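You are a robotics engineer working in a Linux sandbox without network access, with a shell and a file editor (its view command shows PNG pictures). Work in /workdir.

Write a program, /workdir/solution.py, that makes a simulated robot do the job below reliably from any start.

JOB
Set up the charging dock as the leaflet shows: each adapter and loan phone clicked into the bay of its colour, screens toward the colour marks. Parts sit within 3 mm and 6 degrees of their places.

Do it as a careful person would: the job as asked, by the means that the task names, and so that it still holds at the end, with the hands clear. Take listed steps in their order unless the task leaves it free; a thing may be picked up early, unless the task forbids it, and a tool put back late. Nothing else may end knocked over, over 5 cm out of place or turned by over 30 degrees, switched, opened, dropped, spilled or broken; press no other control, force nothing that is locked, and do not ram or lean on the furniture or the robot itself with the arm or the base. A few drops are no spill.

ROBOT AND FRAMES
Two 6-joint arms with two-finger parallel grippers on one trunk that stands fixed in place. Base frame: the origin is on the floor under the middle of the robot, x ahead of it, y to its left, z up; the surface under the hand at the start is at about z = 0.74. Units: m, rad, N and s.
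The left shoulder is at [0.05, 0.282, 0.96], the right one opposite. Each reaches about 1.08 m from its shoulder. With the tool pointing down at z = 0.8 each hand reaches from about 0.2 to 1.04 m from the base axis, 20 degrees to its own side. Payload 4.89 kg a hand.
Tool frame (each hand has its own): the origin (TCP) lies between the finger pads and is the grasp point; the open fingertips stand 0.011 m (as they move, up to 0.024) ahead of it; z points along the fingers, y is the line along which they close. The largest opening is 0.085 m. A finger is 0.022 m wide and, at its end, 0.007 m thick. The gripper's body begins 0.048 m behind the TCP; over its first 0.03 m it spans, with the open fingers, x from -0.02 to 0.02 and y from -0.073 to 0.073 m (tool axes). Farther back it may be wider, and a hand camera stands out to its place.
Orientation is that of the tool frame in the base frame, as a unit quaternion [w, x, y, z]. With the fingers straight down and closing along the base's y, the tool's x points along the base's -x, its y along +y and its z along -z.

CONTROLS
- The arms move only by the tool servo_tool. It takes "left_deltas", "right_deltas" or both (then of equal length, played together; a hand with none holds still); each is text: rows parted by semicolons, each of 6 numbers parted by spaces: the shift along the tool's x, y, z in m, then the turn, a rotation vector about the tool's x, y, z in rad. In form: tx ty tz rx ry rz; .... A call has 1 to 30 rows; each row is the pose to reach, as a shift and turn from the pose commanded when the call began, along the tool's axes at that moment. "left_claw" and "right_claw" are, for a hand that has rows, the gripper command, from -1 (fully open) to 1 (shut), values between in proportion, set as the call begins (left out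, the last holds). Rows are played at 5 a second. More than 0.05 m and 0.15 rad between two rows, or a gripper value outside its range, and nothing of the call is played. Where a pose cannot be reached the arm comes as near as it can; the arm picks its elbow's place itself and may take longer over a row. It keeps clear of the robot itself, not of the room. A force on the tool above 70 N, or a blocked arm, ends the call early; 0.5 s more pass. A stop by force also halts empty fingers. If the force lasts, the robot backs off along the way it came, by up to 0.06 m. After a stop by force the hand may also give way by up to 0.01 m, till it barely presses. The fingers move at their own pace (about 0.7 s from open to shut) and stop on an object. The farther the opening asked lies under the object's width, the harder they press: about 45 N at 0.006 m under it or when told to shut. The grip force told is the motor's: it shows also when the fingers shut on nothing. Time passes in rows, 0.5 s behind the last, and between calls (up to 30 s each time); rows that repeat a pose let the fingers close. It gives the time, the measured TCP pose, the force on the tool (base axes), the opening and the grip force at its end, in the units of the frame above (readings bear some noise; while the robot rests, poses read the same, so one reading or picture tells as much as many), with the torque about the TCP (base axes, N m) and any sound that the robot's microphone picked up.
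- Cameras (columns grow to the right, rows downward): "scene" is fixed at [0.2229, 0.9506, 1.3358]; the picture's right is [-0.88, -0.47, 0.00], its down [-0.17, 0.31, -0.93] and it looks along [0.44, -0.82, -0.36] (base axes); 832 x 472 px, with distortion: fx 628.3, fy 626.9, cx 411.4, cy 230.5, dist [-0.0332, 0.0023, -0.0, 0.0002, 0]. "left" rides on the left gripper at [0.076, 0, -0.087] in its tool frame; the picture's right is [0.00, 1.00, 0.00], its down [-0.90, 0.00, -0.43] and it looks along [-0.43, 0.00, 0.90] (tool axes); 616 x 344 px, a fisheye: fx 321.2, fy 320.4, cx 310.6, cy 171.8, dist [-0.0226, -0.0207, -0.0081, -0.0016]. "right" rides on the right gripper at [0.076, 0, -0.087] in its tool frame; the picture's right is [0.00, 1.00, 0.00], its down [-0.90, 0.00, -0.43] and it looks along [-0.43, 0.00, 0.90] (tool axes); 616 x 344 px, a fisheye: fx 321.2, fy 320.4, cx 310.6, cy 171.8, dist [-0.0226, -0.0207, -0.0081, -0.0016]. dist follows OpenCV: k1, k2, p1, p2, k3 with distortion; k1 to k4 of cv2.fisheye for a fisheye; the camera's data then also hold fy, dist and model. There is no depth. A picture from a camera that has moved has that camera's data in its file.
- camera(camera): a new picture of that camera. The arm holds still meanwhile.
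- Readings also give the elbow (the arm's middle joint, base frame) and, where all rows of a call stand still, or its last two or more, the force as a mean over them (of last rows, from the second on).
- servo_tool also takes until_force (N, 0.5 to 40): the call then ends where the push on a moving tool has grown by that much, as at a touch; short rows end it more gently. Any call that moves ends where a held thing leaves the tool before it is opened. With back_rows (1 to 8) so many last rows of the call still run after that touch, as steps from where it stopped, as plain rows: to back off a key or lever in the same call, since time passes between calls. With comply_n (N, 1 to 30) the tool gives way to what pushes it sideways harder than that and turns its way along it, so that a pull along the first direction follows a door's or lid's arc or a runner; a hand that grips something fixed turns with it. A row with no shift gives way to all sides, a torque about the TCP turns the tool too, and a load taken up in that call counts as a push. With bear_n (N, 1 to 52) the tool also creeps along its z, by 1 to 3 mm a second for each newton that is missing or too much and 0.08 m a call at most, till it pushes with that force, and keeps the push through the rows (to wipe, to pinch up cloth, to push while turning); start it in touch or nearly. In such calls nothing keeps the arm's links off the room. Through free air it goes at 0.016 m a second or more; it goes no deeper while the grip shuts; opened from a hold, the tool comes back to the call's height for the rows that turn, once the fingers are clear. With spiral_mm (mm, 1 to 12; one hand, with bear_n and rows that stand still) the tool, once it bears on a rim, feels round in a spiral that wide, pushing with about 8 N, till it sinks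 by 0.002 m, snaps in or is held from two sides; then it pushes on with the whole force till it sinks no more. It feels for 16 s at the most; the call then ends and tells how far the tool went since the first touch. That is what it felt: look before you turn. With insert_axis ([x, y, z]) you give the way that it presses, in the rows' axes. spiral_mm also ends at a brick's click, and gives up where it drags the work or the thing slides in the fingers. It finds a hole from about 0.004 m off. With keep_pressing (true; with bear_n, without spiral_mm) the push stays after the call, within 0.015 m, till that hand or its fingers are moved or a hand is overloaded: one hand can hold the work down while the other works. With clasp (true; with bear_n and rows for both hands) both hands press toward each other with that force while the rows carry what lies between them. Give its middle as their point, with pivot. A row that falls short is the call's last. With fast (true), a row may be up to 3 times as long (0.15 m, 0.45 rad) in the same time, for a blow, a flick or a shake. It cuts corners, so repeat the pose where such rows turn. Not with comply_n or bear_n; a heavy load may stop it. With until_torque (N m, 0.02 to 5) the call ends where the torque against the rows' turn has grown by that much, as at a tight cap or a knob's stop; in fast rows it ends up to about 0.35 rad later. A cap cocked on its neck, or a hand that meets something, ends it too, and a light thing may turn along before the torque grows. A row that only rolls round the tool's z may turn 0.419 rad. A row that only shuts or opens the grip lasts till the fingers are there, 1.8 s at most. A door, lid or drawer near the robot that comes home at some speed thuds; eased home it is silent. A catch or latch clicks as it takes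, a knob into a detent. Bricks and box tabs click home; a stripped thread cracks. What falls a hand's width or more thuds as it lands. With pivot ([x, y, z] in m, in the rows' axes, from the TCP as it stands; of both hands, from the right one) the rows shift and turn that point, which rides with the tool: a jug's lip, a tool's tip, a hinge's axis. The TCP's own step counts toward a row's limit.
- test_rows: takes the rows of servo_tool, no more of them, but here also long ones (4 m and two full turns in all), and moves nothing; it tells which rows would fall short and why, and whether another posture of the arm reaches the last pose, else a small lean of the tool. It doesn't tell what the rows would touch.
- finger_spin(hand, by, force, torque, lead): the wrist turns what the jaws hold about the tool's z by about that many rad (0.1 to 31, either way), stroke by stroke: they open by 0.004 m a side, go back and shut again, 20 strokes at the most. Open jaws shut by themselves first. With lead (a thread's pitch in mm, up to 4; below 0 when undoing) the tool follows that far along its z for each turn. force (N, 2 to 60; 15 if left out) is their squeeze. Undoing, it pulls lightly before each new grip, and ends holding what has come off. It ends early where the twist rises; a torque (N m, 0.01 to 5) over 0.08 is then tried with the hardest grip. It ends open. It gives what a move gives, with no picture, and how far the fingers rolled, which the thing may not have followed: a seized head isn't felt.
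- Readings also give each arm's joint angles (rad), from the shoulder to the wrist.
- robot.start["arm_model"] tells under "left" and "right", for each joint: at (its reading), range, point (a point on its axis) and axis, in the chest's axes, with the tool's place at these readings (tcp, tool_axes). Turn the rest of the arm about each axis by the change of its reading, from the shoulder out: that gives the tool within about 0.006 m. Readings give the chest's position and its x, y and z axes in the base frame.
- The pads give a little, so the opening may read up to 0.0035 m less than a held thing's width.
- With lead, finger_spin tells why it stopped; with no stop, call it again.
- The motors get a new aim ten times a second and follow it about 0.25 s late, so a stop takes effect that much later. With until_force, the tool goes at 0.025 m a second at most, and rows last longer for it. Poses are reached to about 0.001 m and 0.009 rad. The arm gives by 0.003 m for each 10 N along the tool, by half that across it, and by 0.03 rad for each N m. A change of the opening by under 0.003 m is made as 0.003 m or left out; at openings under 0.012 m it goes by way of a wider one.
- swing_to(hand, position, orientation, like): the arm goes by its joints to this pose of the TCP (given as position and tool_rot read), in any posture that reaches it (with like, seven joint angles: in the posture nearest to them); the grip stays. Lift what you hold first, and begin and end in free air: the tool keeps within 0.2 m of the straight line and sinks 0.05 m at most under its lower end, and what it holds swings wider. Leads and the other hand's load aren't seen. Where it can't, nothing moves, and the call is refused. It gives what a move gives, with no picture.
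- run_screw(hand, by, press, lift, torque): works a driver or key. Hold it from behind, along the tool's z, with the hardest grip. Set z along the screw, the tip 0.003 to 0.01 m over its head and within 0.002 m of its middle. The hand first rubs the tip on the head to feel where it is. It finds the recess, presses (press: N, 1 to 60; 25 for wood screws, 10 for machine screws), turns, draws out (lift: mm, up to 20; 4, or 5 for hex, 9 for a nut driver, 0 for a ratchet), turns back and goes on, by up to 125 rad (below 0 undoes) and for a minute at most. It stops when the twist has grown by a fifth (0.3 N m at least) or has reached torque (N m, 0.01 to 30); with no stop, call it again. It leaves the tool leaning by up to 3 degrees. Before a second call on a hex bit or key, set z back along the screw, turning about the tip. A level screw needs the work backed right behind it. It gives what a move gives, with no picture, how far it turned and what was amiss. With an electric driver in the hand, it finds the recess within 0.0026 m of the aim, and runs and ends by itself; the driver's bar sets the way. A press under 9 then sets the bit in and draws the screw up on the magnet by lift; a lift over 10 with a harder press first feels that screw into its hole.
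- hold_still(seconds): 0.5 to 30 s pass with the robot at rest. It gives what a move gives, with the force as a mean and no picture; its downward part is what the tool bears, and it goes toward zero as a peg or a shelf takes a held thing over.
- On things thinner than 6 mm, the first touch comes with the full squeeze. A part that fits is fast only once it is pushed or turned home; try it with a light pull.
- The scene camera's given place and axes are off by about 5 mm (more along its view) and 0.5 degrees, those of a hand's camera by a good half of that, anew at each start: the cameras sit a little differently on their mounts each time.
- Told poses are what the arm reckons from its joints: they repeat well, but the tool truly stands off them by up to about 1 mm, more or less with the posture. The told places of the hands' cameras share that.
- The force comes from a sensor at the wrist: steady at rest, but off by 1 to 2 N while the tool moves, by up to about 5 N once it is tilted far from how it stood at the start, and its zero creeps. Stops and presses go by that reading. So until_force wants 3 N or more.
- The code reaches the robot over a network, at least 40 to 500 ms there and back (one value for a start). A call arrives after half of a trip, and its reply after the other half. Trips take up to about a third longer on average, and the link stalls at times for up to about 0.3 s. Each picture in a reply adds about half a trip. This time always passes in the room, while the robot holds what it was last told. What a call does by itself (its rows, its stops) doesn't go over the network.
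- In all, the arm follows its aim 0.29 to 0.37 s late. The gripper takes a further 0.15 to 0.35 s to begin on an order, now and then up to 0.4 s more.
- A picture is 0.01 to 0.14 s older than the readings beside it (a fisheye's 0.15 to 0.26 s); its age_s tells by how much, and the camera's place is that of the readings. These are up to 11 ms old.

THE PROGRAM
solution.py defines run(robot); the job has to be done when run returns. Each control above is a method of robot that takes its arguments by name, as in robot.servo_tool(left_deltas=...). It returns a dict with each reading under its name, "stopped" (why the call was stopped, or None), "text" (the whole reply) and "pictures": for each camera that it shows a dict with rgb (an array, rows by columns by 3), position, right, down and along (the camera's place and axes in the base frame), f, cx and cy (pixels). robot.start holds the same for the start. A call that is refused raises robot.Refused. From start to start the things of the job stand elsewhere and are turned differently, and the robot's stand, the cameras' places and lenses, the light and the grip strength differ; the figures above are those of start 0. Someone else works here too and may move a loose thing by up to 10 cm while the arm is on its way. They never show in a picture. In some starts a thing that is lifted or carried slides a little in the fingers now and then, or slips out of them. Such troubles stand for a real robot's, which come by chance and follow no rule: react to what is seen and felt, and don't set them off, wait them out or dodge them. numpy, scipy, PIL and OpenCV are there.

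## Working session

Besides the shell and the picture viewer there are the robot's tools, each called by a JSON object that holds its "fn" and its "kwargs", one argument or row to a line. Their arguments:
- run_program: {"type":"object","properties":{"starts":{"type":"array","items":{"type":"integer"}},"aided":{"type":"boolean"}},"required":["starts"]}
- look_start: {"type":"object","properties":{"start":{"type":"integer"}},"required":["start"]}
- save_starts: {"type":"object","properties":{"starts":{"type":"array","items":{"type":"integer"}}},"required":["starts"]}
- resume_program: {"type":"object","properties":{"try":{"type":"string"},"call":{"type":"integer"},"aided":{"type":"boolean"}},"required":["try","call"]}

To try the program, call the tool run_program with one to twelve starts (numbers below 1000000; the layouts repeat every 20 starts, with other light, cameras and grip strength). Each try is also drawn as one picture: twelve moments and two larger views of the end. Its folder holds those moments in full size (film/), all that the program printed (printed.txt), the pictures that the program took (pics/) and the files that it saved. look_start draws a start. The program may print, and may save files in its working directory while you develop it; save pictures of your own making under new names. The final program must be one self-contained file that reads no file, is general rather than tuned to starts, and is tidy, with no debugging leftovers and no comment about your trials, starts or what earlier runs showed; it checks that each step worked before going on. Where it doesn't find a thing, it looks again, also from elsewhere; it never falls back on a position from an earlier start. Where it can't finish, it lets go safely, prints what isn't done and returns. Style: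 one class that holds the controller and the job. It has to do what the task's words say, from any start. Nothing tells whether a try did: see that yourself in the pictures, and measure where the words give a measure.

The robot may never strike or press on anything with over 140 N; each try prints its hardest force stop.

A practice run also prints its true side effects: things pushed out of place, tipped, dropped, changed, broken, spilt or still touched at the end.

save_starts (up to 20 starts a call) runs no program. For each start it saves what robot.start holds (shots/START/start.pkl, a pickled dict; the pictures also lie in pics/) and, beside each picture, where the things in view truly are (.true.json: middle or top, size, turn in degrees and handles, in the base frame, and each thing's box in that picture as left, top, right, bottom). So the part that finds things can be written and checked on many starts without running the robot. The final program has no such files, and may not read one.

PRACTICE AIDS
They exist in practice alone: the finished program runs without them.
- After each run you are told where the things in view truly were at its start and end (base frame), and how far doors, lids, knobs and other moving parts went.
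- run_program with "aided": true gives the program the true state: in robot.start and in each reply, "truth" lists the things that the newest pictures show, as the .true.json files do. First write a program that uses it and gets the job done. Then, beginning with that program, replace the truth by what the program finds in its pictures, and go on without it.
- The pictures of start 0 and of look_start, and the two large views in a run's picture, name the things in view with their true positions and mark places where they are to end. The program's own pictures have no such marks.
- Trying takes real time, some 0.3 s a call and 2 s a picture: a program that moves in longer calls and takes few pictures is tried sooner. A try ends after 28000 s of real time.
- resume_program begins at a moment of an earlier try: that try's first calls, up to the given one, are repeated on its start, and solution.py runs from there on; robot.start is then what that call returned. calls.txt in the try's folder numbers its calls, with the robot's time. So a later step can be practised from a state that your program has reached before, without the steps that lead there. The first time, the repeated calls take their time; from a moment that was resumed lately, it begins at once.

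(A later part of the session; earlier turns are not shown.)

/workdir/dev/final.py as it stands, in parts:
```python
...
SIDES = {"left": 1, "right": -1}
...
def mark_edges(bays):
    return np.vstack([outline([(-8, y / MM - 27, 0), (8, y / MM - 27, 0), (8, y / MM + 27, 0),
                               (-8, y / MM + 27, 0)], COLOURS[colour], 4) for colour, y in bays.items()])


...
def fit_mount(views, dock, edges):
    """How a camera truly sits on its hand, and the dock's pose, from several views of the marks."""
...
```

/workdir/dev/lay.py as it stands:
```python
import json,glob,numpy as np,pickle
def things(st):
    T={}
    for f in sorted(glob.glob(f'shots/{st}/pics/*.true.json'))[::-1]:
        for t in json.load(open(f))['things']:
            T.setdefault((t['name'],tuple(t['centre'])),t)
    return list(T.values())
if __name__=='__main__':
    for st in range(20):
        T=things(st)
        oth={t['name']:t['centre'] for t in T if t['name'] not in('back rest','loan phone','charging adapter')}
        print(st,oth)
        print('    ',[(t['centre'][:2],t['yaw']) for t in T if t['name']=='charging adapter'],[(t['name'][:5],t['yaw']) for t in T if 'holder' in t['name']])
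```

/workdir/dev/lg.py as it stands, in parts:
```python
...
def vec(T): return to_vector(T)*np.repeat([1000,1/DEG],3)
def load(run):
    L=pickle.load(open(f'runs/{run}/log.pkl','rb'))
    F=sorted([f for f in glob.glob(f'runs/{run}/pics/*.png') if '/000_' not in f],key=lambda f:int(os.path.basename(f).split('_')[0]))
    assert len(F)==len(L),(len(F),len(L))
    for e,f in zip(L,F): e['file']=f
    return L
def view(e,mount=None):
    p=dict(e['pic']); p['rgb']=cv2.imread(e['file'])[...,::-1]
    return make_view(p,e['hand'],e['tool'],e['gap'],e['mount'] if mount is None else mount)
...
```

```bash
cd /workdir && grep -v "^#.* pic \|travel" runs/012_start0/printed.txt | cut -c1-230 | sed -n 1,175p
```

```text
   mount [-2.43  0.95 -3.91 -0.04 -0.06 -0.67] [840.12 -50.29 754.    -0.2   -0.     0.62]
   mount [-1.89  3.28 -2.23 -0.12 -0.07 -0.32] [839.35 -50.06 753.99  -0.06  -0.01  -0.02]
   stock 2 1 [('back rest', [770.0, -265.0, 752.0, -0.0, -1.0, -27.0]), ('back rest', [813.0, -286.0, 752.0, -0.0, -1.0, -27.0]), ('back rest', [856.0, -308.0, 752.0, -0.0, -1.0, -28.0]), ('green phone', [766.0, 234.0, 752.0, -0.0
== PLAN green adapter green right w 0.026000000000000002 0.038000000000000006 cost -0.06 [-6.5   0.   29.26  0.    0.    0.  ]  0.0s
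#54 80.9 open_to r {'right_claw': 0.10588235294117643} [0.7375, -0.3605, 1.0506] [0.4, -0.6, 0.2] 0.0385   
   see_part green adapter [ 744.17 -108.77  740.05] [-2.77  1.84  0.05  0.    0.    0.04] 0.99
#57 85.5 pick r  [0.7388, -0.1074, 0.7993] [-0.1, 0.0, 0.3] 0.0385   
#58 88.0 pick r {'until_force': 5} [0.7379, -0.1073, 0.7694] [0.2, 0.2, 0.4] 0.0385   
   see_part green adapter [ 744.17 -108.54  740.07] [-0.05  0.23  0.02 -0.   -0.   -0.58] 0.92
#60 89.3 pick r  [0.738, -0.1073, 0.7695] [0.1, 0.1, 0.4] 0.0385   
#61 90.9 pick r {'right_claw': 1.0} [0.738, -0.1073, 0.7695] [-0.1, 0.0, 0.6] 0.0259   
#62 92.9 pick r  [0.7375, -0.1075, 0.8141] [0.1, -0.2, -0.4] 0.0259   TRUE [0.38 0.   0.33] 0
   held [ 0.25  0.28  0.   -0.   -0.    0.05] [ 0.02  0.61  0.04 -0.   -1.3   0.13]
   see_held green adapter [ 0.25  0.29  0.   -0.   -0.    0.05] [0.75 0.94]
   held [-0.05  0.19 -0.   -0.   -0.    0.02] [-0.01  0.24 -0.25  0.   -0.6   0.04]
   see_held green adapter [-0.05  0.19 -0.   -0.   -0.    0.02] [0.74 0.82]
   see_dock [ 0.26  0.56  0.26  0.01 -0.02  0.04] 1.00
#66 97.4 insert r {'until_force': 6} [0.8583, -0.0937, 0.7991] [0.2, -0.1, 0.0] 0.0259   TRUE [ 0.14 -0.82  0.3 ] 0
   held [-0.09 -0.12 -0.    0.   -0.   -0.01] [ 0.01 -0.15 -0.51 -0.   -0.97  0.03]
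   see_held green adapter [-0.09 -0.13 -0.    0.   -0.   -0.01] [0.77 0.8 ]
   see_dock [-0.08  0.28  0.18  0.01 -0.02  0.02] 1.00
#68 98.9 insert r {'until_force': 6} [0.8581, -0.0937, 0.7942] [0.1, 0.0, 0.1] 0.0259   TRUE [ 0.56 -0.59  0.26] 0
#69 101.8 insert r {'until_force': 12} [0.8587, -0.0942, 0.7876] [0.5, 0.2, 0.3] 0.0259 stopped in row 11 (right hand): the force on the tool changed by as much as  TRUE [-0.04 -0.09 -0.14] 0
   depth [ 0.22 -0.16  3.92]
#70 103.2 open_to r {'right_claw': 0.20235294117647062} [0.8587, -0.0942, 0.7876] [0.0, 0.3, 0.1] 0.0335   
#71 105.0 release r  [0.8581, -0.0943, 0.8325] [-0.1, 0.1, -0.5] 0.0335   
   see_part green adapter [865.66 -93.75 758.26] [ 0.67  0.19  0.13 -0.   -0.   -0.06] 0.68
#73 106.5 open_to r {'right_claw': 0.6470588235294118} [0.8581, -0.0943, 0.8325] [0.1, 0.0, -0.3] 0.0148   
#74 108.1 push_home r  [0.8666, -0.0936, 0.8122] [0.3, -0.3, 0.2] 0.0148   
#75 110.1 push_home r {'until_force': 6} [0.866, -0.0938, 0.8003] [-0.2, 0.0, 1.2] 0.0148 stopped in row 7 (right hand): the force on the tool changed by as much as   
#76 112.9 press r {'bear_n': 28} [0.8661, -0.0936, 0.7952] [-7.1, -2.4, 27.4] 0.0151  ['heard: snap'] 
#77 114.7 push_home r  [0.8659, -0.0938, 0.8251] [0.0, 0.0, 0.0] 0.0148   
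   depth [ 1.36  0.1  -0.57] True
== PLAN red adapter red left w 0.026000000000000002 0.038000000000000006 cost 0.15 [-6.5   0.   29.26  0.    0.    0.  ]  0.0s
#79 121.8 open_to l {'left_claw': 0.10588235294117643} [0.4209, 0.3805, 1.0612] [0.2, 0.1, 0.4] 0.0385   
   see_part red adapter [748.02  -6.9  739.96] [-1.94 -1.37 -0.03 -0.    0.   -3.16] 0.92
#82 128.4 pick l  [0.7507, -0.0011, 0.7992] [0.2, 0.5, 0.3] 0.0385   
#83 131.0 pick l {'until_force': 5} [0.7502, -0.0007, 0.7695] [0.1, 0.1, 0.5] 0.0385   
   see_part red adapter [748.36  -6.41 739.98] [-0.57  0.15  0.02 -0.    0.   -0.03] 0.85
#85 132.3 pick l  [0.7507, -0.0001, 0.769] [0.1, -0.1, 0.5] 0.0385   
#86 133.9 pick l {'left_claw': 1.0} [0.7507, -0.0001, 0.7691] [0.1, 0.0, 0.5] 0.0259   
#87 135.8 pick l  [0.7507, 0.0003, 0.814] [0.2, 0.2, -0.1] 0.0259   TRUE [ 0.11 -0.46  0.12] 0
   held [-0.01  0.43  0.   -0.    0.    0.08] [ 0.04  0.55  0.21 -0.    0.96  0.21]
   see_held red adapter [-0.01  0.44  0.   -0.    0.    0.08] [0.71 0.69]
   held [ 0.54 -0.13  0.01  0.   -0.    0.01] [ 0.05 -0.21  0.63 -0.   -0.58  0.08]
   see_held red adapter [ 0.54 -0.13  0.01  0.   -0.    0.01] [0.69 0.65]
   see_dock [ 1.75 -0.5   0.44 -0.01 -0.02  0.66] 1.00
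#91 143.8 insert l {'until_force': 6} [0.8577, 0.081, 0.799] [0.2, -0.2, 0.3] 0.0259   TRUE [ 0.09 -0.4   0.13] 0
   held [ 0.03 -0.01 -0.   -0.   -0.    0.06] [ 0.04 -0.04 -0.08 -0.01 -0.13  0.16]
   see_held red adapter [ 0.03 -0.   -0.   -0.   -0.    0.06] [0.65 0.66]
   see_dock [ 1.45 -0.21  0.33 -0.02 -0.02  0.64] 1.00
#93 145.3 insert l {'until_force': 6} [0.8576, 0.0816, 0.7946] [0.2, 0.2, 0.3] 0.0259   TRUE [ 0.16 -0.    0.53] 0
#94 148.2 insert l {'until_force': 12} [0.858, 0.0818, 0.7873] [1.0, 0.2, 1.3] 0.0259 stopped in row 11 (left hand): the force on the tool changed by as much as   TRUE [-0.27 -0.14 -0.19] 0
   depth [0.41 0.12 4.05]
#95 149.5 open_to l {'left_claw': 0.20235294117647062} [0.858, 0.0818, 0.7873] [0.3, 0.1, 0.3] 0.0335   
#96 151.3 release l  [0.8582, 0.0818, 0.832] [0.1, -0.1, -0.1] 0.0335   
   see_part red adapter [864.92  81.66 758.29] [-0.35 -0.48  0.11 -0.   -0.    0.02] 0.77
#98 152.8 open_to l {'left_claw': 0.6470588235294118} [0.8572, 0.0811, 0.8317] [0.2, 0.1, -0.1] 0.0148   
#99 154.4 push_home l  [0.865, 0.0822, 0.8116] [0.1, -0.1, 0.5] 0.0148   
#100 156.5 push_home l {'until_force': 6} [0.8648, 0.0823, 0.8008] [-0.2, 0.1, 1.0] 0.0148 stopped in row 7 (left hand): the force on the tool changed by as much as w  
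#101 159.3 press l {'bear_n': 28} [0.8651, 0.082, 0.7955] [-8.1, 2.8, 28.3] 0.0151  ['heard: snap'] 
#102 161.1 push_home l  [0.8651, 0.0821, 0.8251] [0.3, 0.4, -0.1] 0.0148   
   depth [ 0.84 -0.26 -0.17] True
== PLAN yellow adapter yellow left w 0.026000000000000002 0.038000000000000006 cost -0.12 [-6.5   0.   29.26  0.    0.    0.  ]  0.0s
#103 162.5 open_to l {'left_claw': 0.10588235294117643} [0.8651, 0.0821, 0.8251] [0.4, 0.4, -0.2] 0.0374   
   see_part yellow adapter [776.14 142.94 739.98] [-0.47  2.32 -0.02  0.   -0.   -1.98] 0.96
#106 165.8 pick l  [0.7705, 0.1458, 0.7995] [0.1, 0.4, 0.4] 0.0374   
#107 168.4 pick l {'until_force': 5} [0.7704, 0.1461, 0.7692] [0.3, 0.2, 0.4] 0.0374   
   see_part yellow adapter [776.1  142.93 739.93] [-0.03 -0.03 -0.05  0.   -0.    0.22] 0.75
#109 169.7 pick l  [0.7704, 0.1461, 0.7693] [0.2, 0.1, 0.7] 0.0374   
#110 171.3 pick l {'left_claw': 1.0} [0.7704, 0.1461, 0.7693] [0.0, 0.0, 0.5] 0.0259   
#111 173.3 pick l  [0.7702, 0.146, 0.8143] [0.0, 0.3, -0.4] 0.0259   TRUE [-0.87 -0.37  1.07] 0
   held [ 0.18  0.22  0.   -0.    0.    0.01] [ 0.04  0.26  0.26 -0.    0.08 -0.  ]
   see_held yellow adapter [ 0.18  0.22  0.   -0.    0.    0.01] [0.74 0.78]
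Setback: the yellow adapter slipped out.
#114 177.1 open_to l {'left_claw': 0.8117647058823529} [0.8479, 0.0238, 0.8563] [0.2, 0.2, 0.0] 0.0079   
#115 178.8 release l  [0.8482, 0.0237, 0.9019] [0.3, 0.1, -0.2] 0.0079   
#117 183.0 open_to l {'left_claw': -1.0} [0.7377, 0.0509, 1.0499] [0.0, 0.4, -0.6] 0.0853   
#127 197.7 open_to r {'right_claw': -1.0} [0.7376, -0.1505, 1.0503] [-0.2, -0.5, 0.2] 0.085   
   stock 2 1 [('back rest', [731.0, -245.0, 752.0, -0.0, -1.0, -26.0]), ('back rest', [770.0, -265.0, 752.0, -0.0, -1.0, -27.0]), ('back rest', [813.0, -286.0, 752.0, -0.0, -1.0, -27.0]), ('back rest', [856.0, -308.0, 752.0, -0.0,
== PLAN white adapter white right w 0.026000000000000002 0.038000000000000006 cost 3.78 [-11.88   0.    36.08   0.   -30.     0.  ] VIA 0.3s
#135 209.5 open_to r {'right_claw': 0.10588235294117643} [0.7378, -0.3596, 1.0498] [0.0, -0.6, 0.0] 0.0382   
   see_part white adapter [810.83 -71.71 740.2 ] [-0.95  0.39  0.19  0.   -0.   -0.58] 0.98
#138 214.6 pick r  [0.8012, -0.0646, 0.8062] [-0.3, 0.2, 0.3] 0.0382   
#139 217.2 pick r {'until_force': 5} [0.8011, -0.066, 0.7762] [-0.2, -0.2, 0.3] 0.0382   
   see_part white adapter [810.89 -71.68 740.33] [ 0.02  0.06  0.13  0.   -0.   -0.58] 0.91
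#141 218.5 pick r  [0.8013, -0.0651, 0.7762] [-0.4, -0.2, 0.4] 0.0382   
#142 220.1 pick r {'right_claw': 1.0} [0.8013, -0.0651, 0.7763] [-0.5, -0.2, 0.6] 0.0259   
#143 222.1 pick r  [0.801, -0.0647, 0.8212] [-0.1, 0.2, -0.2] 0.0259   TRUE [ 0.75 -0.48 -0.23] 0
   held [ 0.06  0.15  0.   -0.   -0.    0.05] [-0.03  0.16  0.44 -0.    0.57  0.08]
   see_held white adapter [ 0.06  0.16  0.   -0.   -0.    0.05] [0.6  0.62]
   held [-0.25  0.14 -0.01  0.    0.   -0.03] [-0.02  0.21 -0.31 -0.    0.49  0.02]
   see_held white adapter [-0.25  0.14 -0.01  0.    0.   -0.03] [0.63 0.62]
#147 228.1 set_down r {'until_force': 5} [0.7577, -0.0502, 0.7798] [0.0, 0.6, 0.3] 0.0259   TRUE [0.76 0.02 0.13] 0
#148 230.1 set_down r {'until_force': 3} [0.7579, -0.0502, 0.7764] [0.2, 0.7, 0.9] 0.0259 stopped in row 7 (right hand): the force on the tool changed by as much as   TRUE [ 0.82 -0.08 -0.34] 0
#149 231.4 open_to r {'right_claw': 0.20235294117647062} [0.7578, -0.0502, 0.7764] [0.0, 0.7, 0.4] 0.0349   
#150 233.0 release r  [0.7579, -0.0503, 0.8216] [0.1, 1.1, 0.2] 0.0349   
== PLAN white adapter white right w 0.026000000000000002 0.038000000000000006 cost -0.02 [-6.5   0.   29.26  0.    0.    0.  ]  0.0s
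#151 234.7 open_to r {'right_claw': 0.10588235294117643} [0.7579, -0.0503, 0.8217] [0.2, 0.9, 0.2] 0.0374   
   see_part white adapter [769.85 -49.96 740.54] [ 0.74 -0.05  0.19  0.    0.    0.42] 0.87
#154 238.3 pick r  [0.7635, -0.0507, 0.7995] [-0.2, 0.2, 0.2] 0.0374   
#155 240.9 pick r {'until_force': 5} [0.763, -0.0497, 0.7698] [0.1, 0.2, 0.4] 0.0374   
   see_part white adapter [769.67 -49.65 740.63] [-0.18  0.31  0.1  -0.    0.   -0.22] 0.91
#157 242.2 pick r  [0.7636, -0.0491, 0.77] [-0.3, -0.2, 0.1] 0.0374   
#158 243.8 pick r {'right_claw': 1.0} [0.7637, -0.0491, 0.7702] [-0.3, -0.5, 0.9] 0.0259   
#159 245.8 pick r  [0.764, -0.0501, 0.8147] [-0.2, -0.2, -0.1] 0.0259   TRUE [-0.04  0.23 -0.13] 0
   held [ 0.25  0.08  0.    0.    0.   -0.02] [-0.01 -0.02  1.01  0.01  1.42 -0.16]
   see_held white adapter [ 0.25  0.08  0.    0.    0.   -0.02] [0.62 0.64]
   held [-0.02  0.1  -0.    0.    0.    0.  ] [ 0.05  0.06  0.53 -0.    1.92 -0.07]
   see_held white adapter [-0.03  0.1  -0.    0.    0.    0.  ] [0.57 0.78]
   see_dock [-0.34  0.09  0.26 -0.01 -0.01  0.04] 1.00
#163 250.5 insert r {'until_force': 6} [0.8577, -0.182, 0.7996] [0.0, -0.1, 0.1] 0.0259   TRUE [-0.18 -0.1  -0.11] 1
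   held [-0.04 -0.01 -0.   -0.    0.    0.02] [ 0.04 -0.06  0.35 -0.    1.74 -0.03]
   see_held white adapter [-0.04 -0.01 -0.   -0.    0.    0.02] [0.65 0.75]
   see_dock [-0.24  0.08  0.17 -0.01 -0.02  0.  ] 1.00
#165 252.0 insert r {'until_force': 6} [0.859, -0.1814, 0.7952] [0.0, -0.3, 0.2] 0.0259   TRUE [-0.22  0.2  -0.63] 0
#166 254.7 insert r {'until_force': 12} [0.8585, -0.1821, 0.7881] [-0.5, -0.6, 0.5] 0.0259 stopped in row 11 (right hand): the force on the tool changed by as much as  TRUE [ 0.24 -0.11 -0.54] 0
   depth [0.13 0.09 4.2 ]
#167 256.6 open_to r {'right_claw': 0.20235294117647062} [0.8585, -0.1821, 0.7882] [0.0, 0.0, 0.3] 0.0335   
#168 258.4 release r  [0.8582, -0.1823, 0.8338] [0.1, 0.1, -0.5] 0.0335   
   see_part white adapter [ 865.22 -182.01  758.64] [ 0.51 -0.13  0.1   0.   -0.    0.21] 0.80
#170 259.9 open_to r {'right_claw': 0.6470588235294118} [0.8582, -0.1823, 0.8339] [0.0, 0.1, -0.5] 0.0148   
#171 261.5 push_home r  [0.866, -0.1817, 0.8114] [-0.4, -0.4, 0.2] 0.0148   
#172 263.6 push_home r {'until_force': 6} [0.8652, -0.1821, 0.8003] [-0.1, 0.1, 1.4] 0.0148 stopped in row 7 (right hand): the force on the tool changed by as much as   
#173 266.4 press r {'bear_n': 28} [0.8657, -0.1817, 0.7953] [-7.7, -1.7, 28.1] 0.0151  ['heard: snap'] 
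#174 268.0 push_home r  [0.8655, -0.1818, 0.8257] [-0.1, 0.0, -0.1] 0.0148   
   depth [ 1.23  0.03 -0.59] True
== PLAN back rest red right w 0.048 0.06 cost 1.15 [ -3.49   0.    69.6    0.   -20.     0.  ]  0.0s
#175 269.8 open_to r {'right_claw': -0.4117647058823528} [0.8655, -0.1818, 0.8256] [0.0, -0.1, -0.3] 0.0601   
   see_part back rest [ 727.63 -242.44  751.78] [-3.97  0.36 -0.35 -0.   -0.   -1.14] 0.78
#179 274.8 pick r  [0.7236, -0.2403, 0.8512] [0.1, 0.1, 0.7] 0.0601   
#180 277.4 pick r {'until_force': 5} [0.7238, -0.24, 0.8219] [0.0, 0.2, 0.4] 0.0601   
   see_part back rest [ 727.79 -242.55  751.39] [ 0.18 -0.03 -0.39 -0.   -0.    0.32] 0.88
#182 278.7 pick r  [0.7228, -0.241, 0.821] [-0.2, 0.1, 0.6] 0.0601   
#183 280.8 pick r {'right_claw': 1.0} [0.7228, -0.2409, 0.8212] [-0.1, 0.0, 3.2] 0.0479   
#184 282.8 pick r  [0.7227, -0.2406, 0.8653] [-0.1, 0.3, -0.5] 0.0479   TRUE [-0.72  0.09  0.57] 1
   held [ 0.23  0.4  -0.   -0.   -0.01  0.05] [ 0.03  0.55  0.07 -0.02 -0.5   0.23]
   see_held back rest [ 0.24  0.4  -0.   -0.   -0.01  0.05] [0.66 0.67]
   held [ 0.05 -0.09 -0.01 -0.01 -0.01  0.05] [ 0.02 -0.1  -0.04 -0.03 -0.39  0.15]
   see_held back rest [ 0.42 -0.13 -0.04 -0.03 -0.39  0.15] [0.75 0.78]
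   held [ 0.7   0.01  0.03 -0.   -0.   -0.07] [ 0.04  0.08  0.23 -0.    1.36  0.  ]
   see_held back rest [ 0.7   0.01  0.03 -0.   -0.   -0.07] [0.77 0.78]
   see_dock [ 0.22  0.47  0.26  0.02 -0.01  0.07] 0.93
#191 292.7 insert r {'until_force': 6} [0.8727, 0.0821, 0.8435] [-0.2, 0.6, 0.0] 0.0479   TRUE [-1.11 -0.58  0.43] 0
   held [-0.22 -0.06 -0.01 -0.    0.01  0.02] [ 0.02 -0.06 -0.26 -0.01  0.88  0.16]
   see_held back rest [-0.22 -0.07 -0.01 -0.    0.01  0.02] [0.67 0.8 ]
   see_dock [-0.12  0.39  0.13  0.01 -0.01  0.02] 0.92
#193 294.2 insert r {'until_force': 6} [0.8725, 0.0819, 0.8396] [0.0, 0.2, 0.0] 0.0479   TRUE [-0.56  0.08  0.34] 1
#194 298.4 insert r {'until_force': 12} [0.8732, 0.0823, 0.8233] [0.4, 0.4, 1.6] 0.0479 stopped in row 17 (right hand): the force on the tool changed by as much as  TRUE [-1.57 -0.54  0.63] 0
   depth [ 1.06  0.21 -0.62]
#195 301.1 press r {'bear_n': 28} [0.8744, 0.0822, 0.8227] [-1.7, -1.2, 26.5] 0.0479   TRUE [-2.15 -0.45  1.23] 1
#196 303.4 open_to r {'right_claw': -0.3152941176470587} [0.8744, 0.0822, 0.8229] [0.1, 0.7, 0.2] 0.0569   
#197 305.1 release r  [0.874, 0.0821, 0.8502] [0.1, 0.6, 0.1] 0.0569   
   see_part back rest [877.15  82.48 752.79] [-3.21  0.02 -0.01 -0.    0.   -0.53] 0.73
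   depth [-0.08  0.15 -1.22] False
== PLAN back rest yellow right w 0.048 0.06 cost 0.46 [ -1.77   0.    70.06   0.   -10.     0.  ]  0.0s
#199 307.0 open_to r {'right_claw': -0.4117647058823528} [0.8739, 0.0821, 0.8502] [0.2, 0.4, 0.2] 0.0608   
   see_part back rest [ 770.11 -264.24  751.69] [-0.43  0.19 -0.25 -0.   -0.   -0.18] 0.79
#203 313.0 pick r  [0.7678, -0.2631, 0.8515] [-0.2, 0.0, 0.7] 0.0608   
#204 315.5 pick r {'until_force': 5} [0.768, -0.263, 0.822] [-0.2, 0.1, 0.1] 0.0608   
   see_part back rest [ 770.62 -264.21  751.46] [ 0.43  0.26 -0.24 -0.    0.   -0.73] 0.87
#206 316.9 pick r  [0.768, -0.2627, 0.8212] [-0.1, -0.2, 0.2] 0.0608   
#207 319.1 pick r {'right_claw': 1.0} [0.7681, -0.2626, 0.8215] [-0.4, -0.4, 0.3] 0.0479   
#208 321.1 pick r  [0.7676, -0.2629, 0.8662] [0.1, 0.2, -0.7] 0.0479   TRUE [-0.27 -0.3   0.89] 1
   held [0.65 0.73 0.02 0.   0.   0.11] [ 0.04  0.77  0.74 -0.01 -0.23  0.26]
   see_held back rest [0.65 0.73 0.02 0.   0.   0.11] [0.7  0.75]
   held [-0.06 -0.33 -0.   -0.01  0.    0.18] [ 0.02 -0.36 -0.09 -0.03  0.07  0.35]
   see_held back rest [-0.06 -0.39 -0.09 -0.03  0.07  0.35] [0.72 0.74]
   held [-0.35 -0.23 -0.01 -0.01  0.    0.05] [ 0.01 -0.25 -0.39 -0.01  0.2   0.13]
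   see_held back rest [-0.35 -0.23 -0.01 -0.01  0.    0.05] [0.72 0.79]
   see_dock [-0.16  0.06  0.01  0.01 -0.01  0.03] 0.95
#215 330.6 insert r {'until_force': 6} [0.8752, -0.0055, 0.8433] [0.0, 0.4, -0.1] 0.0479   TRUE [-0.77 -0.45  0.85] 1
   held [ 0.   -0.05  0.   -0.01  0.01  0.09] [ 0.04 -0.05 -0.02 -0.01  0.13  0.15]
   see_held back rest [-0.01 -0.06  0.   -0.01  0.01  0.09] [0.76 0.77]
   see_dock [-0.1   0.24  0.16  0.02 -0.01  0.03] 0.95
```

```bash
cd /workdir && cat > dev/p.sh <<'E'
#!/bin/bash
# compact log: p.sh run from to
awk -v a=$2 -v b=$3 '/^#[0-9]+ /{n=substr($1,2)+0} n>=a && n<=b' runs/$1/printed.txt | grep -v "^#.* pic \|^   held\|^ *$\|open_to" | sed 's/stopped in row \([0-9]*\) ([a-z]* hand): the force on the tool changed by as much as *w*/STOP\1/; s/until_force/uf/' | cut -c1-200
E
chmod +x dev/p.sh; dev/p.sh 012_start0 270 400 | grep -v travel; grep -n "Setback\|Stopped\|PLAN\|stock" runs/012_start2/printed.txt | cut -c1-150
```

```text
#271 420.2 release r  [0.8786, -0.1819, 0.8528] [-0.2, -0.2, -0.3] 0.0569   
   see_part back rest [ 876.43 -181.75  752.57] [-3.32 -0.11 -0.04 -0.   -0.   -0.11] 0.82
   depth [-0.94  0.42 -1.72] False
== PLAN green phone green left w 0.058 0.07 cost 1.13 [ -2.84   0.   115.79   0.   -20.     0.  ]  0.0s
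   see_part green phone [767.63 232.54 751.42] [ 1.39 -1.21 -0.24 -0.01 -0.   -0.34] 0.80
#277 431.5 pick l  [0.7651, 0.2323, 0.8972] [0.8, 0.1, 1.3] 0.0698   
#278 434.1 pick l {'uf': 5} [0.7655, 0.232, 0.8674] [0.8, 0.0, 1.1] 0.0698   
   see_part green phone [767.72 232.87 751.11] [ 0.14  0.31 -0.31 -0.01 -0.   -0.29] 0.78
#280 435.4 pick l  [0.7642, 0.2323, 0.8664] [0.8, -0.2, 1.0] 0.0698   
#281 437.6 pick l {'left_claw': 1.0} [0.7642, 0.2322, 0.8666] [0.6, 0.1, 1.3] 0.058   
#282 439.6 pick l  [0.7643, 0.2324, 0.9114] [1.0, 0.1, -0.4] 0.058   TRUE [-0.82  0.14  1.09] 0
   see_held green phone [ 0.09  0.1   0.01 -0.02  0.02 -0.03] [0.69 0.76]
   see_held green phone [ 0.08 -0.28  0.01 -0.02  0.02 -0.02] [0.75 0.79]
   see_dock [-0.44 -1.56 -0.07 -0.07 -0.02  0.63] 0.93
#288 448.7 insert l {'uf': 6} [0.8612, -0.0951, 0.8996] [0.6, 0.4, -0.4] 0.058   TRUE [-0.92  0.23  0.87] 0
   see_held green phone [ 0.18  0.28  0.01 -0.01  0.01 -0.02] [0.77 0.83]
   see_dock [-0.27 -1.35 -0.14 -0.07 -0.01  0.59] 0.95
#290 450.3 insert l {'uf': 6} [0.8613, -0.0953, 0.8953] [0.6, 0.2, 0.1] 0.058   TRUE [-0.22  0.06  1.16] 0
#291 453.4 insert l {'uf': 12} [0.8608, -0.0952, 0.8875] [1.6, 0.4, 2.8] 0.058 STOP12TRUE [-1.15 -0.3   0.93] 0
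   depth [0.55 0.71 0.61]
#292 456.2 press l {'bear_n': 28} [0.8605, -0.0953, 0.8858] [-0.6, 2.5, 27.2] 0.058  ['heard: snap'] TRUE [-1.26 -0.3   0.61] 1
#294 460.2 release l  [0.8616, -0.0947, 0.9143] [0.9, 0.4, 0.6] 0.0659   
   see_part green phone [866.35 -94.12 770.68] [ 0.21  0.17  0.25 -0.02  0.01 -1.79] 0.60
   depth [ 1.36  0.98 -0.79] True
== PLAN red phone red left w 0.058 0.07 cost -0.22 [  0.     0.   116.29   0.     0.     0.  ]  0.0s
   see_part red phone [815.54 239.8  751.34] [ 1.57 -0.89 -0.14 -0.01 -0.   -2.23] 0.84
#300 467.7 pick l  [0.8162, 0.2402, 0.8976] [0.4, 0.3, 0.7] 0.0698   
#301 470.3 pick l {'uf': 5} [0.8157, 0.2399, 0.8677] [0.5, 0.2, 0.5] 0.0698   
   see_part red phone [815.31 239.99 751.24] [-0.2   0.21 -0.11 -0.01  0.    0.1 ] 0.82
#303 471.6 pick l  [0.8151, 0.2405, 0.8676] [0.8, 0.2, 0.4] 0.0698   
#304 473.7 pick l {'left_claw': 1.0} [0.8152, 0.2401, 0.8677] [0.3, 0.2, 0.3] 0.058   
#305 475.7 pick l  [0.815, 0.2403, 0.9126] [0.2, 0.3, -1.3] 0.058   TRUE [-1.11 -0.25  0.86] 0
   see_held red phone [-0.04 -0.19  0.   -0.02  0.01 -0.02] [0.77 0.77]
   see_held red phone [ 0.01  0.02 -0.   -0.02 -0.    0.02] [0.77 0.78]
   see_dock [ 1.49 -0.83  0.41 -0.03 -0.01  0.61] 0.94
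#309 480.6 insert l {'uf': 6} [0.8646, 0.0819, 0.9009] [-0.1, 0.2, -0.8] 0.058   TRUE [-0.54  0.24  0.56] 0
   see_held red phone [ 0.25  0.07  0.01 -0.02  0.01  0.01] [0.72 0.71]
   see_dock [ 1.51 -0.79  0.38 -0.03 -0.01  0.64] 0.95
#311 482.2 insert l {'uf': 6} [0.8651, 0.0814, 0.8966] [0.1, 0.4, -0.5] 0.058   TRUE [-1.31 -0.34  0.86] 0
#312 485.2 insert l {'uf': 12} [0.8646, 0.0816, 0.8887] [1.5, 0.5, 1.0] 0.058 STOP12TRUE [-1.23  0.23  0.76] 0
   depth [0.64 0.51 0.58]
#313 488.0 press l {'bear_n': 28} [0.8653, 0.0817, 0.8869] [-1.4, 1.5, 26.4] 0.058  ['heard: snap'] TRUE [-0.93  0.13  0.56] 0
#315 492.4 release l  [0.8653, 0.0813, 0.916] [0.4, 0.3, -0.1] 0.0659   
   see_part red phone [866.28  81.86 770.63] [ 0.02 -0.2   0.18 -0.02  0.02 -0.14] 0.75
   depth [ 1.36  0.4  -1.04] True
== PLAN white phone white left w 0.058 0.07 cost 2.44 [ -5.33   0.   114.35   0.   -40.     0.  ]  0.0s
   see_part white phone [862.66 246.47 751.28] [ 0.53 -0.61 -0.23 -0.01  0.    0.08] 0.80
#321 499.4 pick l  [0.8576, 0.2462, 0.8959] [1.6, 0.1, 1.9] 0.0698   
#322 502.0 pick l {'uf': 5} [0.8578, 0.2452, 0.8652] [1.3, 0.2, 1.9] 0.0698   
   see_part white phone [862.92 246.99 751.41] [ 0.33  0.48  0.13 -0.02 -0.   -1.83] 0.75
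#324 503.3 pick l  [0.8573, 0.2469, 0.8665] [1.9, 0.4, 1.9] 0.0698   
#325 505.4 pick l {'left_claw': 1.0} [0.8571, 0.2468, 0.8667] [1.8, 0.1, 4.3] 0.058   
#326 507.4 pick l  [0.8573, 0.2469, 0.9113] [1.5, -0.2, 0.2] 0.058   TRUE [-1.11 -0.34 -0.01] 0
   see_held white phone [-0.2   0.1  -0.02 -0.02  0.    0.03] [0.67 0.7 ]
   see_held white phone [-0.18 -0.29 -0.01 -0.03  0.01  0.05] [0.7  0.71]
   see_dock [-1.35 -2.55 -0.3  -0.05 -0.01  0.41] 0.91
#332 519.3 insert l {'uf': 6} [0.8593, -0.1842, 0.8991] [1.3, 0.0, 0.5] 0.058   TRUE [-0.9   0.34  0.2 ] 0
   see_held white phone [ 0.07 -0.08  0.02 -0.02  0.01  0.05] [0.64 0.61]
   see_dock [-1.06 -2.91 -0.2  -0.03 -0.    0.29] 0.95
#334 520.6 insert l {'uf': 6} [0.8585, -0.1847, 0.8947] [1.2, -0.3, 0.4] 0.058   TRUE [0.06 0.68 0.6 ] 0
#335 523.0 insert l {'uf': 12} [0.8584, -0.1846, 0.8929] [2.0, -0.6, 3.1] 0.058 STOP9  TRUE [0.02 0.5  0.39] 0
   depth [-0.36  0.53  6.1 ]
#336 524.8 insert l  [0.8584, -0.1847, 0.9047] [1.2, -0.3, 0.0] 0.058   TRUE [0.16 0.68 0.6 ] 0
   see_held white phone [ 0.04  0.15  0.02 -0.02  0.01  0.04] [0.71 0.71]
   see_dock [-1.6  -2.81 -0.19 -0.02 -0.    0.18] 0.97
#338 526.4 insert l {'uf': 6} [0.8572, -0.1842, 0.8991] [1.6, 0.0, 0.4] 0.058   TRUE [-0.92  0.45  0.17] 0
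   see_held white phone [ 0.04  0.06  0.01 -0.02  0.    0.04] [0.75 0.74]
   see_dock [-1.12 -2.54 -0.21 -0.03 -0.    0.32] 1.00
#340 527.7 insert l {'uf': 6} [0.8572, -0.1842, 0.8948] [1.6, 0.0, 0.6] 0.058   TRUE [-0.74 -0.07  0.47] 0
#341 530.1 insert l {'uf': 12} [0.857, -0.1846, 0.8927] [1.9, 0.2, 3.2] 0.058 STOP9  TRUE [-0.67  0.23  0.56] 0
   depth [-1.71  0.43  5.92]
#342 531.9 insert l  [0.8578, -0.1844, 0.9045] [1.6, 0.0, 0.1] 0.058   TRUE [-0.47  0.49  0.76] 0
   see_held white phone [-0.05 -0.01  0.01 -0.02  0.01  0.04] [0.74 0.74]
   see_dock [-1.47 -2.94 -0.2  -0.02 -0.    0.2 ] 0.97
#344 533.5 insert l {'uf': 6} [0.8594, -0.1848, 0.8994] [1.3, 0.2, 0.1] 0.058   TRUE [-1.03 -0.12  0.85] 0
   see_held white phone [-0.22  0.16 -0.03 -0.02  0.    0.03] [0.71 0.78]
   see_dock [-1.39 -2.64 -0.2  -0.03 -0.    0.27] 0.95
#346 535.0 insert l {'uf': 6} [0.8596, -0.1848, 0.8952] [1.5, -0.2, 0.5] 0.058   TRUE [-0.77 -0.7   0.1 ] 0
#347 537.4 insert l {'uf': 12} [0.859, -0.185, 0.8928] [2.3, 0.1, 2.7] 0.058 STOP9  TRUE [-0.61 -0.62  0.46] 0
   depth [0.84 0.42 6.04]
#348 539.0 insert l  [0.86, -0.1845, 0.9048] [1.4, -0.1, -0.1] 0.058   TRUE [-0.41 -0.12  0.48] 0
Setback: the white phone did not find its way in.
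Stopped: the white phone did not find its way in.
END 539.0 wall 449 cpu 16 {'adapter': ['yellow'], 'back rest': [], 'phone': ['yellow', 'white']}
43:   stock 2 1 [('back rest', [613.0, -264.0, 752.0, -0.0, -1.0, 6.0]), ('back rest', [661.0, -258.0, 752.0, -0.0, -1.0, 8.0]), ('back rest', [708.0,
44:== PLAN red adapter red left w 0.026000000000000002 0.038000000000000006 cost 0.07 [-6.5   0.   29.26  0.    0.    0.  ]  0.0s
82:== PLAN white adapter white left w 0.026000000000000002 0.038000000000000006 cost 0.09 [-6.5   0.   29.26  0.    0.    0.  ]  0.0s
120:== PLAN green adapter green right w 0.026000000000000002 0.038000000000000006 cost 0.05 [-6.5   0.   29.26  0.    0.    0.  ]  0.0s
158:== PLAN yellow adapter yellow left w 0.026000000000000002 0.038000000000000006 cost -0.30 [-6.5   0.   29.26  0.    0.    0.  ]  0.0s
198:== PLAN back rest red left w 0.048 0.06 cost 0.35 [ 0.    0.   70.21  0.    0.    0.  ]  0.0s
216:Setback: the back rest slipped out.
238:   stock 2 1 [('back rest', [661.0, -257.0, 752.0, -0.0, -1.0, 8.0]), ('back rest', [708.0, -251.0, 752.0, -0.0, -1.0, 7.0]), ('back rest', [756.0
239:== PLAN back rest red left w 0.048 0.06 cost 1.01 [ -1.77   0.    70.06   0.   -10.     0.  ]  0.0s
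281:== PLAN back rest yellow right w 0.048 0.06 cost -0.24 [ 0.    0.   70.21  0.    0.    0.  ]  0.0s
320:== PLAN back rest green right w 0.048 0.06 cost -0.24 [ 0.    0.   70.21  0.    0.    0.  ]  0.0s
360:== PLAN green phone green left w 0.058 0.07 cost -0.30 [  0.     0.   116.29   0.     0.     0.  ]  0.0s
396:== PLAN white phone white left w 0.058 0.07 cost -0.28 [  0.     0.   116.29   0.     0.     0.  ]  0.0s
401:Setback: the white phone is not where it was.
423:   stock 2 1 [('red phone', [680.0, 267.0, 752.0, -0.0, 0.0, 15.0]), ('white phone', [727.0, 281.0, 751.0, -0.0, -0.0, 16.0]), ('yellow phone', [7
424:== PLAN red phone red left w 0.058 0.07 cost -0.24 [  0.     0.   116.29   0.     0.     0.  ]  0.0s
460:== PLAN white phone white left w 0.058 0.07 cost -0.25 [  0.     0.   116.29   0.     0.     0.  ]  0.0s
497:== PLAN yellow phone yellow left w 0.058 0.07 cost -0.27 [  0.     0.   116.29   0.     0.     0.  ]  0.0s
```

```bash
cd /workdir && sed -n 198,218p runs/012_start2/printed.txt | cut -c1-200; grep -n "^1[45][0-9]" runs/012_start2/calls.txt | cut -c1-100 | head -5; ls runs/012_start2/ runs/012_start2/film; python dev/lay.py | head -30
```

```text
== PLAN back rest red left w 0.048 0.06 cost 0.35 [ 0.    0.   70.21  0.    0.    0.  ]  0.0s
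#139 219.5 open_to l {'left_claw': -0.4117647058823528} [0.7639, 0.0921, 0.8264] [-1.1, 0.0, -0.2] 0.0597   
#140 222.7 travel l  [0.6047, -0.257, 0.9131] [-0.7, -0.2, 0.1] 0.0597   
#141 224.0 travel l  [0.6113, -0.2628, 0.8675] [-0.8, -0.5, 0.9] 0.0597   
#142 pic left ['pick', 'see_part']
   see_part back rest [ 611.52 -263.93  752.06] [-1.59 -0.07 -0.19 -0.    0.    1.11] 0.71
#143 225.5 pick l  [0.6111, -0.2643, 0.8524] [-0.9, -0.2, 0.7] 0.0597   
#144 228.0 pick l {'until_force': 5} [0.6102, -0.2641, 0.8223] [-1.0, -0.2, 0.7] 0.0597   
#145 pic left ['pick', 'see_part']
   see_part back rest [ 611.7  -264.09  751.59] [ 0.14 -0.18 -0.48  0.   -0.    0.04] 0.83
#146 229.3 pick l  [0.6108, -0.2637, 0.8216] [-0.5, -0.2, 0.3] 0.0597   
#147 231.5 pick l {'left_claw': 1.0} [0.6108, -0.2636, 0.8218] [-0.9, -0.2, 0.6] 0.0479   
#148 233.4 pick l  [0.6106, -0.2635, 0.8667] [-0.5, 0.0, -0.6] 0.0479   TRUE [ 0.63 -0.32  0.54] 1
#149 pic left ['install', 'pick']
   held [ 0.06 -0.31 -0.    0.   -0.    0.01] [ 0.09 -0.45  0.11  0.01 -0.5  -0.1 ]
   see_held back rest [ 0.07 -0.31 -0.    0.   -0.    0.01] [0.66 0.68]
#150 235.0 travel l  [0.6034, -0.2571, 0.912] [-0.2, -0.9, -0.4] 0.0479   TRUE [0.84 0.56 0.24] 1
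#151 237.8 travel l  [0.6857, -0.0321, 0.8994] [-0.6, -0.6, 0.1] 0.0 stopped in row 11 (left hand): the held thing left the tool; the commanded  ['heard: thud'] TRUE [ -31.11  -53.22 -121.99] 90
Setback: the back rest slipped out.
#152 239.2 open_to l {'left_claw': 0.8117647058823529} [0.6857, -0.0323, 0.8995] [-0.8, -0.7, 0.2] 0.008   
#153 240.9 release l  [0.6854, -0.0322, 0.9444] [-0.3, -0.3, 0.3] 0.008   
140:140 222.7 s servo_tool
141:141 224.0 s servo_tool
142:142 224.1 s camera
143:143 225.5 s servo_tool
144:144 228.0 s servo_tool
runs/012_start2/:
calls.txt
film
film.png
log.pkl
pics
printed.txt
solution.py

runs/012_start2/film:
00_0s.png
01_25s.png
02_60s.png
03_82s.png
04_105s.png
05_139s.png
06_185s.png
07_229s.png
08_286s.png
09_353s.png
10_465s.png
11_571s.png
0 {'back rest holder': [0.791, -0.276, 0.757], 'phone holder': [0.838, 0.244, 0.757], 'rubber buffer': [0.61, 0.446, 0.745], 'red plug': [0.656, -0.524, 0.746]}
     [([0.747, -0.007], 159.0), ([0.776, 0.143], -119.0), ([0.744, -0.109], -102.0), ([0.811, -0.072], 57.0)] [('back ', -117.0), ('phone', -82.0)]
1 {'black plug': [0.461, -0.386, 0.746], 'red plug': [0.606, -0.374, 0.746], 'power supply': [0.715, -0.405, 0.795], 'yellow plug': [0.561, -0.484, 0.746]}
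     [([0.638, -0.187], -149.0), ([0.636, 0.084], -107.0), ([0.635, -0.006], 173.0), ([0.759, 0.133], -7.0)] []
2 {'phone holder': [0.671, 0.317, 0.757], 'back rest holder': [0.684, -0.254, 0.757], 'red plug': [0.556, -0.424, 0.746], 'power supply': [0.665, -0.455, 0.795]}
     [([0.597, -0.014], -152.0), ([0.892, 0.337], 68.0), ([0.672, 0.026], 132.0), ([0.647, 0.068], 152.0)] [('phone', -102.0), ('back ', -83.0)]
3 {'phone holder': [0.663, 0.209, 0.757], 'power supply': [0.615, -0.555, 0.795], 'red plug': [0.506, -0.524, 0.746], 'back rest holder': [0.742, -0.364, 0.757]}
     [([0.586, -0.217], -72.0), ([0.527, 0.105], -108.0), ([0.647, 0.0], -112.0), ([0.614, 0.318], -144.0)] [('phone', -80.0), ('back ', -109.0)]
4 {'power supply': [0.665, -0.555, 0.795], 'red plug': [0.556, -0.524, 0.746], 'phone holder': [0.692, 0.178, 0.757], 'back rest holder': [0.689, -0.369, 0.757]}
     [([0.764, -0.284], 127.0), ([0.651, 0.029], 173.0), ([0.666, -0.118], -74.0), ([0.706, -0.009], -60.0)] [('phone', -53.0), ('back ', -90.0)]
5 {'phone holder': [0.657, 0.404, 0.757], 'back rest holder': [0.72, -0.18, 0.757], 'power supply': [0.615, -0.405, 0.795], 'red plug': [0.506, -0.374, 0.746]}
     [([0.556, -0.16], 15.0), ([0.708, 0.321], -172.0), ([0.643, 0.176], 87.0), ([0.636, 0.065], -21.0)] [('phone', -81.0), ('back ', -103.0)]
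6 {'white plug': [0.566, -0.518, 0.744], 'black plug': [0.511, -0.386, 0.746], 'yellow plug': [0.611, -0.484, 0.746]}
     [([0.807, 0.099], -165.0), ([0.793, 0.157], -167.0), ([0.815, -0.009], 102.0), ([0.859, -0.123], -104.0)] []
7 {'back rest holder': [0.642, -0.243, 0.757], 'phone holder': [0.609, 0.359, 0.757], 'power supply': [0.565, -0.455, 0.795], 'red plug': [0.456, -0.424, 0.746]}
     [([0.561, 0.009], -144.0), ([0.719, 0.098], 88.0), ([0.475, -0.116], -20.0), ([0.52, 0.018], -52.0)] [('back ', -83.0), ('phone', -118.0)]
8 {'power supply': [0.715, -0.555, 0.795], 'red plug': [0.606, -0.524, 0.746], 'current meter': [0.715, -0.688, 0.788], 'yellow plug': [0.561, -0.634, 0.746]}
     [([0.685, -0.208], 45.0), ([0.692, 0.045], 20.0), ([0.721, -0.043], 60.0), ([0.733, 0.013], 128.0)] []
9 {'power supply': [0.615, -0.505, 0.795], 'back rest holder': [0.734, -0.328, 0.757], 'red plug': [0.506, -0.474, 0.746], 'current meter': [0.615, -0.638, 0.788]}
     [([0.655, -0.219], 77.0), ([0.564, -0.202], -20.0), ([0.586, -0.102], 12.0), ([0.663, 0.157], -103.0)] [('back ', -87.0)]
10 {'phone holder': [0.761, 0.218, 0.757], 'back rest holder': [0.753, -0.38, 0.757], 'red plug': [0.606, -0.574, 0.746], 'power supply': [0.715, -0.605, 0.795]}
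     [([0.755, -0.072], -80.0), ([0.642, -0.149], -12.0), ([0.754, -0.017], -147.0), ([0.721, -0.215], 102.0)] [('phone', -93.0), ('back ', -100.0)]
11 {'thumb nut': [0.54, 0.454, 0.747], 'back rest holder': [0.781, -0.389, 0.757], 'rubber buffer': [0.61, 0.396, 0.745]}
     [([0.695, -0.284], -123.0), ([0.964, 0.258], -126.0), ([0.783, -0.044], -14.0), ([0.714, 0.278], 54.0)] [('back ', -102.0)]
12 {'phone holder': [0.733, 0.276, 0.757], 'rubber buffer': [0.56, 0.496, 0.745], 'thumb nut': [0.49, 0.496, 0.747], 'leaflet': [0.988, 0.127, 0.873]}
     [([0.721, 0.0], -11.0), ([0.648, -0.048], 159.0), ([0.706, -0.048], -71.0), ([0.759, -0.11], -180.0)] [('phone', -72.0)]
13 {'phone holder': [0.713, 0.369, 0.757], 'power supply': [0.665, -0.455, 0.795], 'back rest holder': [0.712, -0.194, 0.757], 'rubber buffer': [0.51, 0.546, 0.745]}
     [([0.594, 0.018], 77.0), ([0.564, 0.269], 111.0), ([0.679, -0.049], -175.0), ([0.756, 0.288], -170.0)] [('phone', -91.0), ('back ', -116.0)]
14 {'power supply': [0.615, -0.505, 0.795], 'back rest holder': [0.682, -0.327, 0.757], 'phone holder': [0.729, 0.328, 0.757], 'red plug': [0.506, -0.474, 0.746]}
     [([0.583, 0.047], -47.0), ([0.659, 0.117], 4.0), ([0.621, -0.166], 67.0), ([0.541, 0.043], -96.0)] [('back ', -75.0), ('phone', -78.0)]
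```

View /workdir/runs/012_start2/film.png

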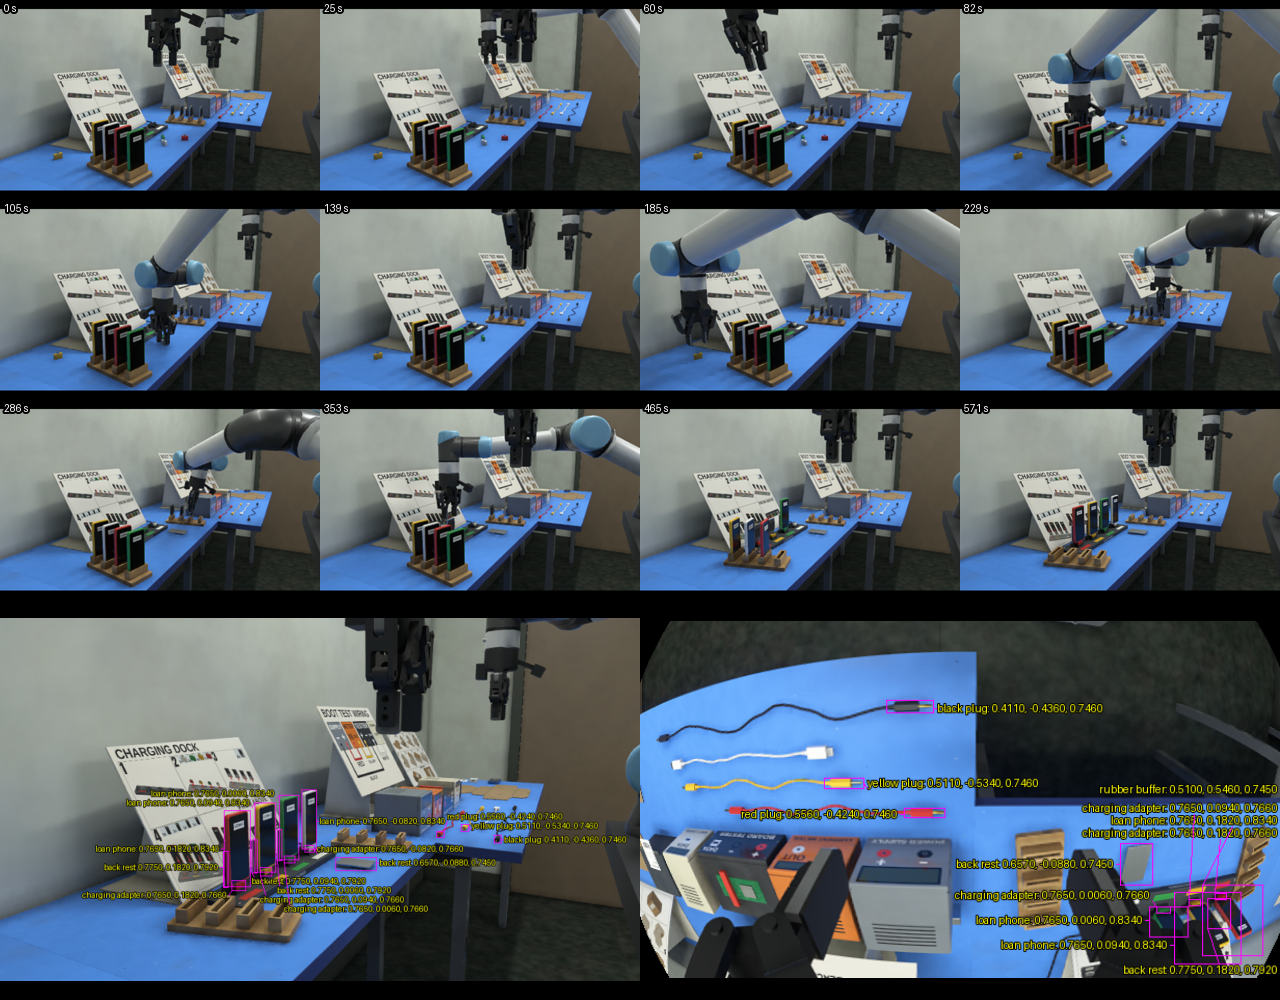

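```bash
cd /workdir; python - <<'P'
import pickle
s=pickle.load(open('shots/0/start.pkl','rb'))
for j in s['arm_model']['left']['joints'] if 'joints' in s['arm_model']['left'] else s['arm_model']['left'].items(): print(j)
P
cat > dev/cal.py <<'E'
from lg import *
for run in sys.argv[1:]:
    L=load(run)
    for h in SIDES:
        cal=[e for e in L if e['hand']==h and 'calibrate' in e['tag']]
        sc=[e for e in L if e['hand']==h and 'scan' in e['tag']][:4]
        for name,es in (('cal',cal),('all',cal+sc),('3+4',[cal[1],cal[3],cal[4]]+sc)):
            m,d,miss=fit_mount([view(e) for e in es],cal[0]['dock'],mark_edges(cal[0]['bays']))
            print(run,h,name,vec(m),vec(d),'%.2f'%miss)
E
ls runs; PYTHONPATH=dev python dev/cal.py 012_start0 012_start2
```

```text
('at', [0.0733, 0.28484, 0.0, 1.47934, 1.76383, 1.57062, 0.07348])
('range', [[-2.96706, 2.96706], [-1.65806, 1.95477], [0.0, 0.0], [0.03491, 2.86234], [-1.15192, 4.76475], [-2.96706, 2.96706], [-3.05433, 3.05433]])
('point', [[0.06, 0.42, 0.0], [0.0499, 0.2824, 0.0], [0.0499, 0.2824, 0.0], [0.1786, 0.4043, 0.4079], [0.5622, 0.3761, 0.3326], [0.5529, 0.2494, 0.3326], [0.6526, 0.2421, 0.2325]])
('axis', [[0.0, 0.0, -1.0], [0.0733, 0.9973, 0.0], [0.0, 0.0, 0.0], [0.0733, 0.9973, 0.0], [-0.0733, -0.9973, 0.0], [0.9973, -0.0733, -0.0002], [0.0003, 0.0001, 1.0]])
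('slides', [False, False, False, False, False, False, False])
('tcp', [0.6526, 0.2421, 0.0905])
('tool_axes', [[-1.0, -0.0001, 0.0003], [-0.0001, 1.0, -0.0001], [-0.0003, -0.0001, -1.0]])
002_start1
003_start12
004_start12
005_start12
006_start12
007_start19
008_start0
008_start1
008_start2
008_start3
008_start4
008_start5
008_start6
008_start7
008_start8
008_start9
009_start2
010_start2
011_start0
011_start2
012_start0
012_start2Traceback (most recent call last):
  File "/workdir/dev/cal.py", line 1, in <module>
    from lg import *
  File "/workdir/dev/lg.py", line 2, in <module>
    from final import *
  File "/workdir/dev/final.py", line 11, in <module>
    import cv2
ModuleNotFoundError: No module named 'cv2'
```

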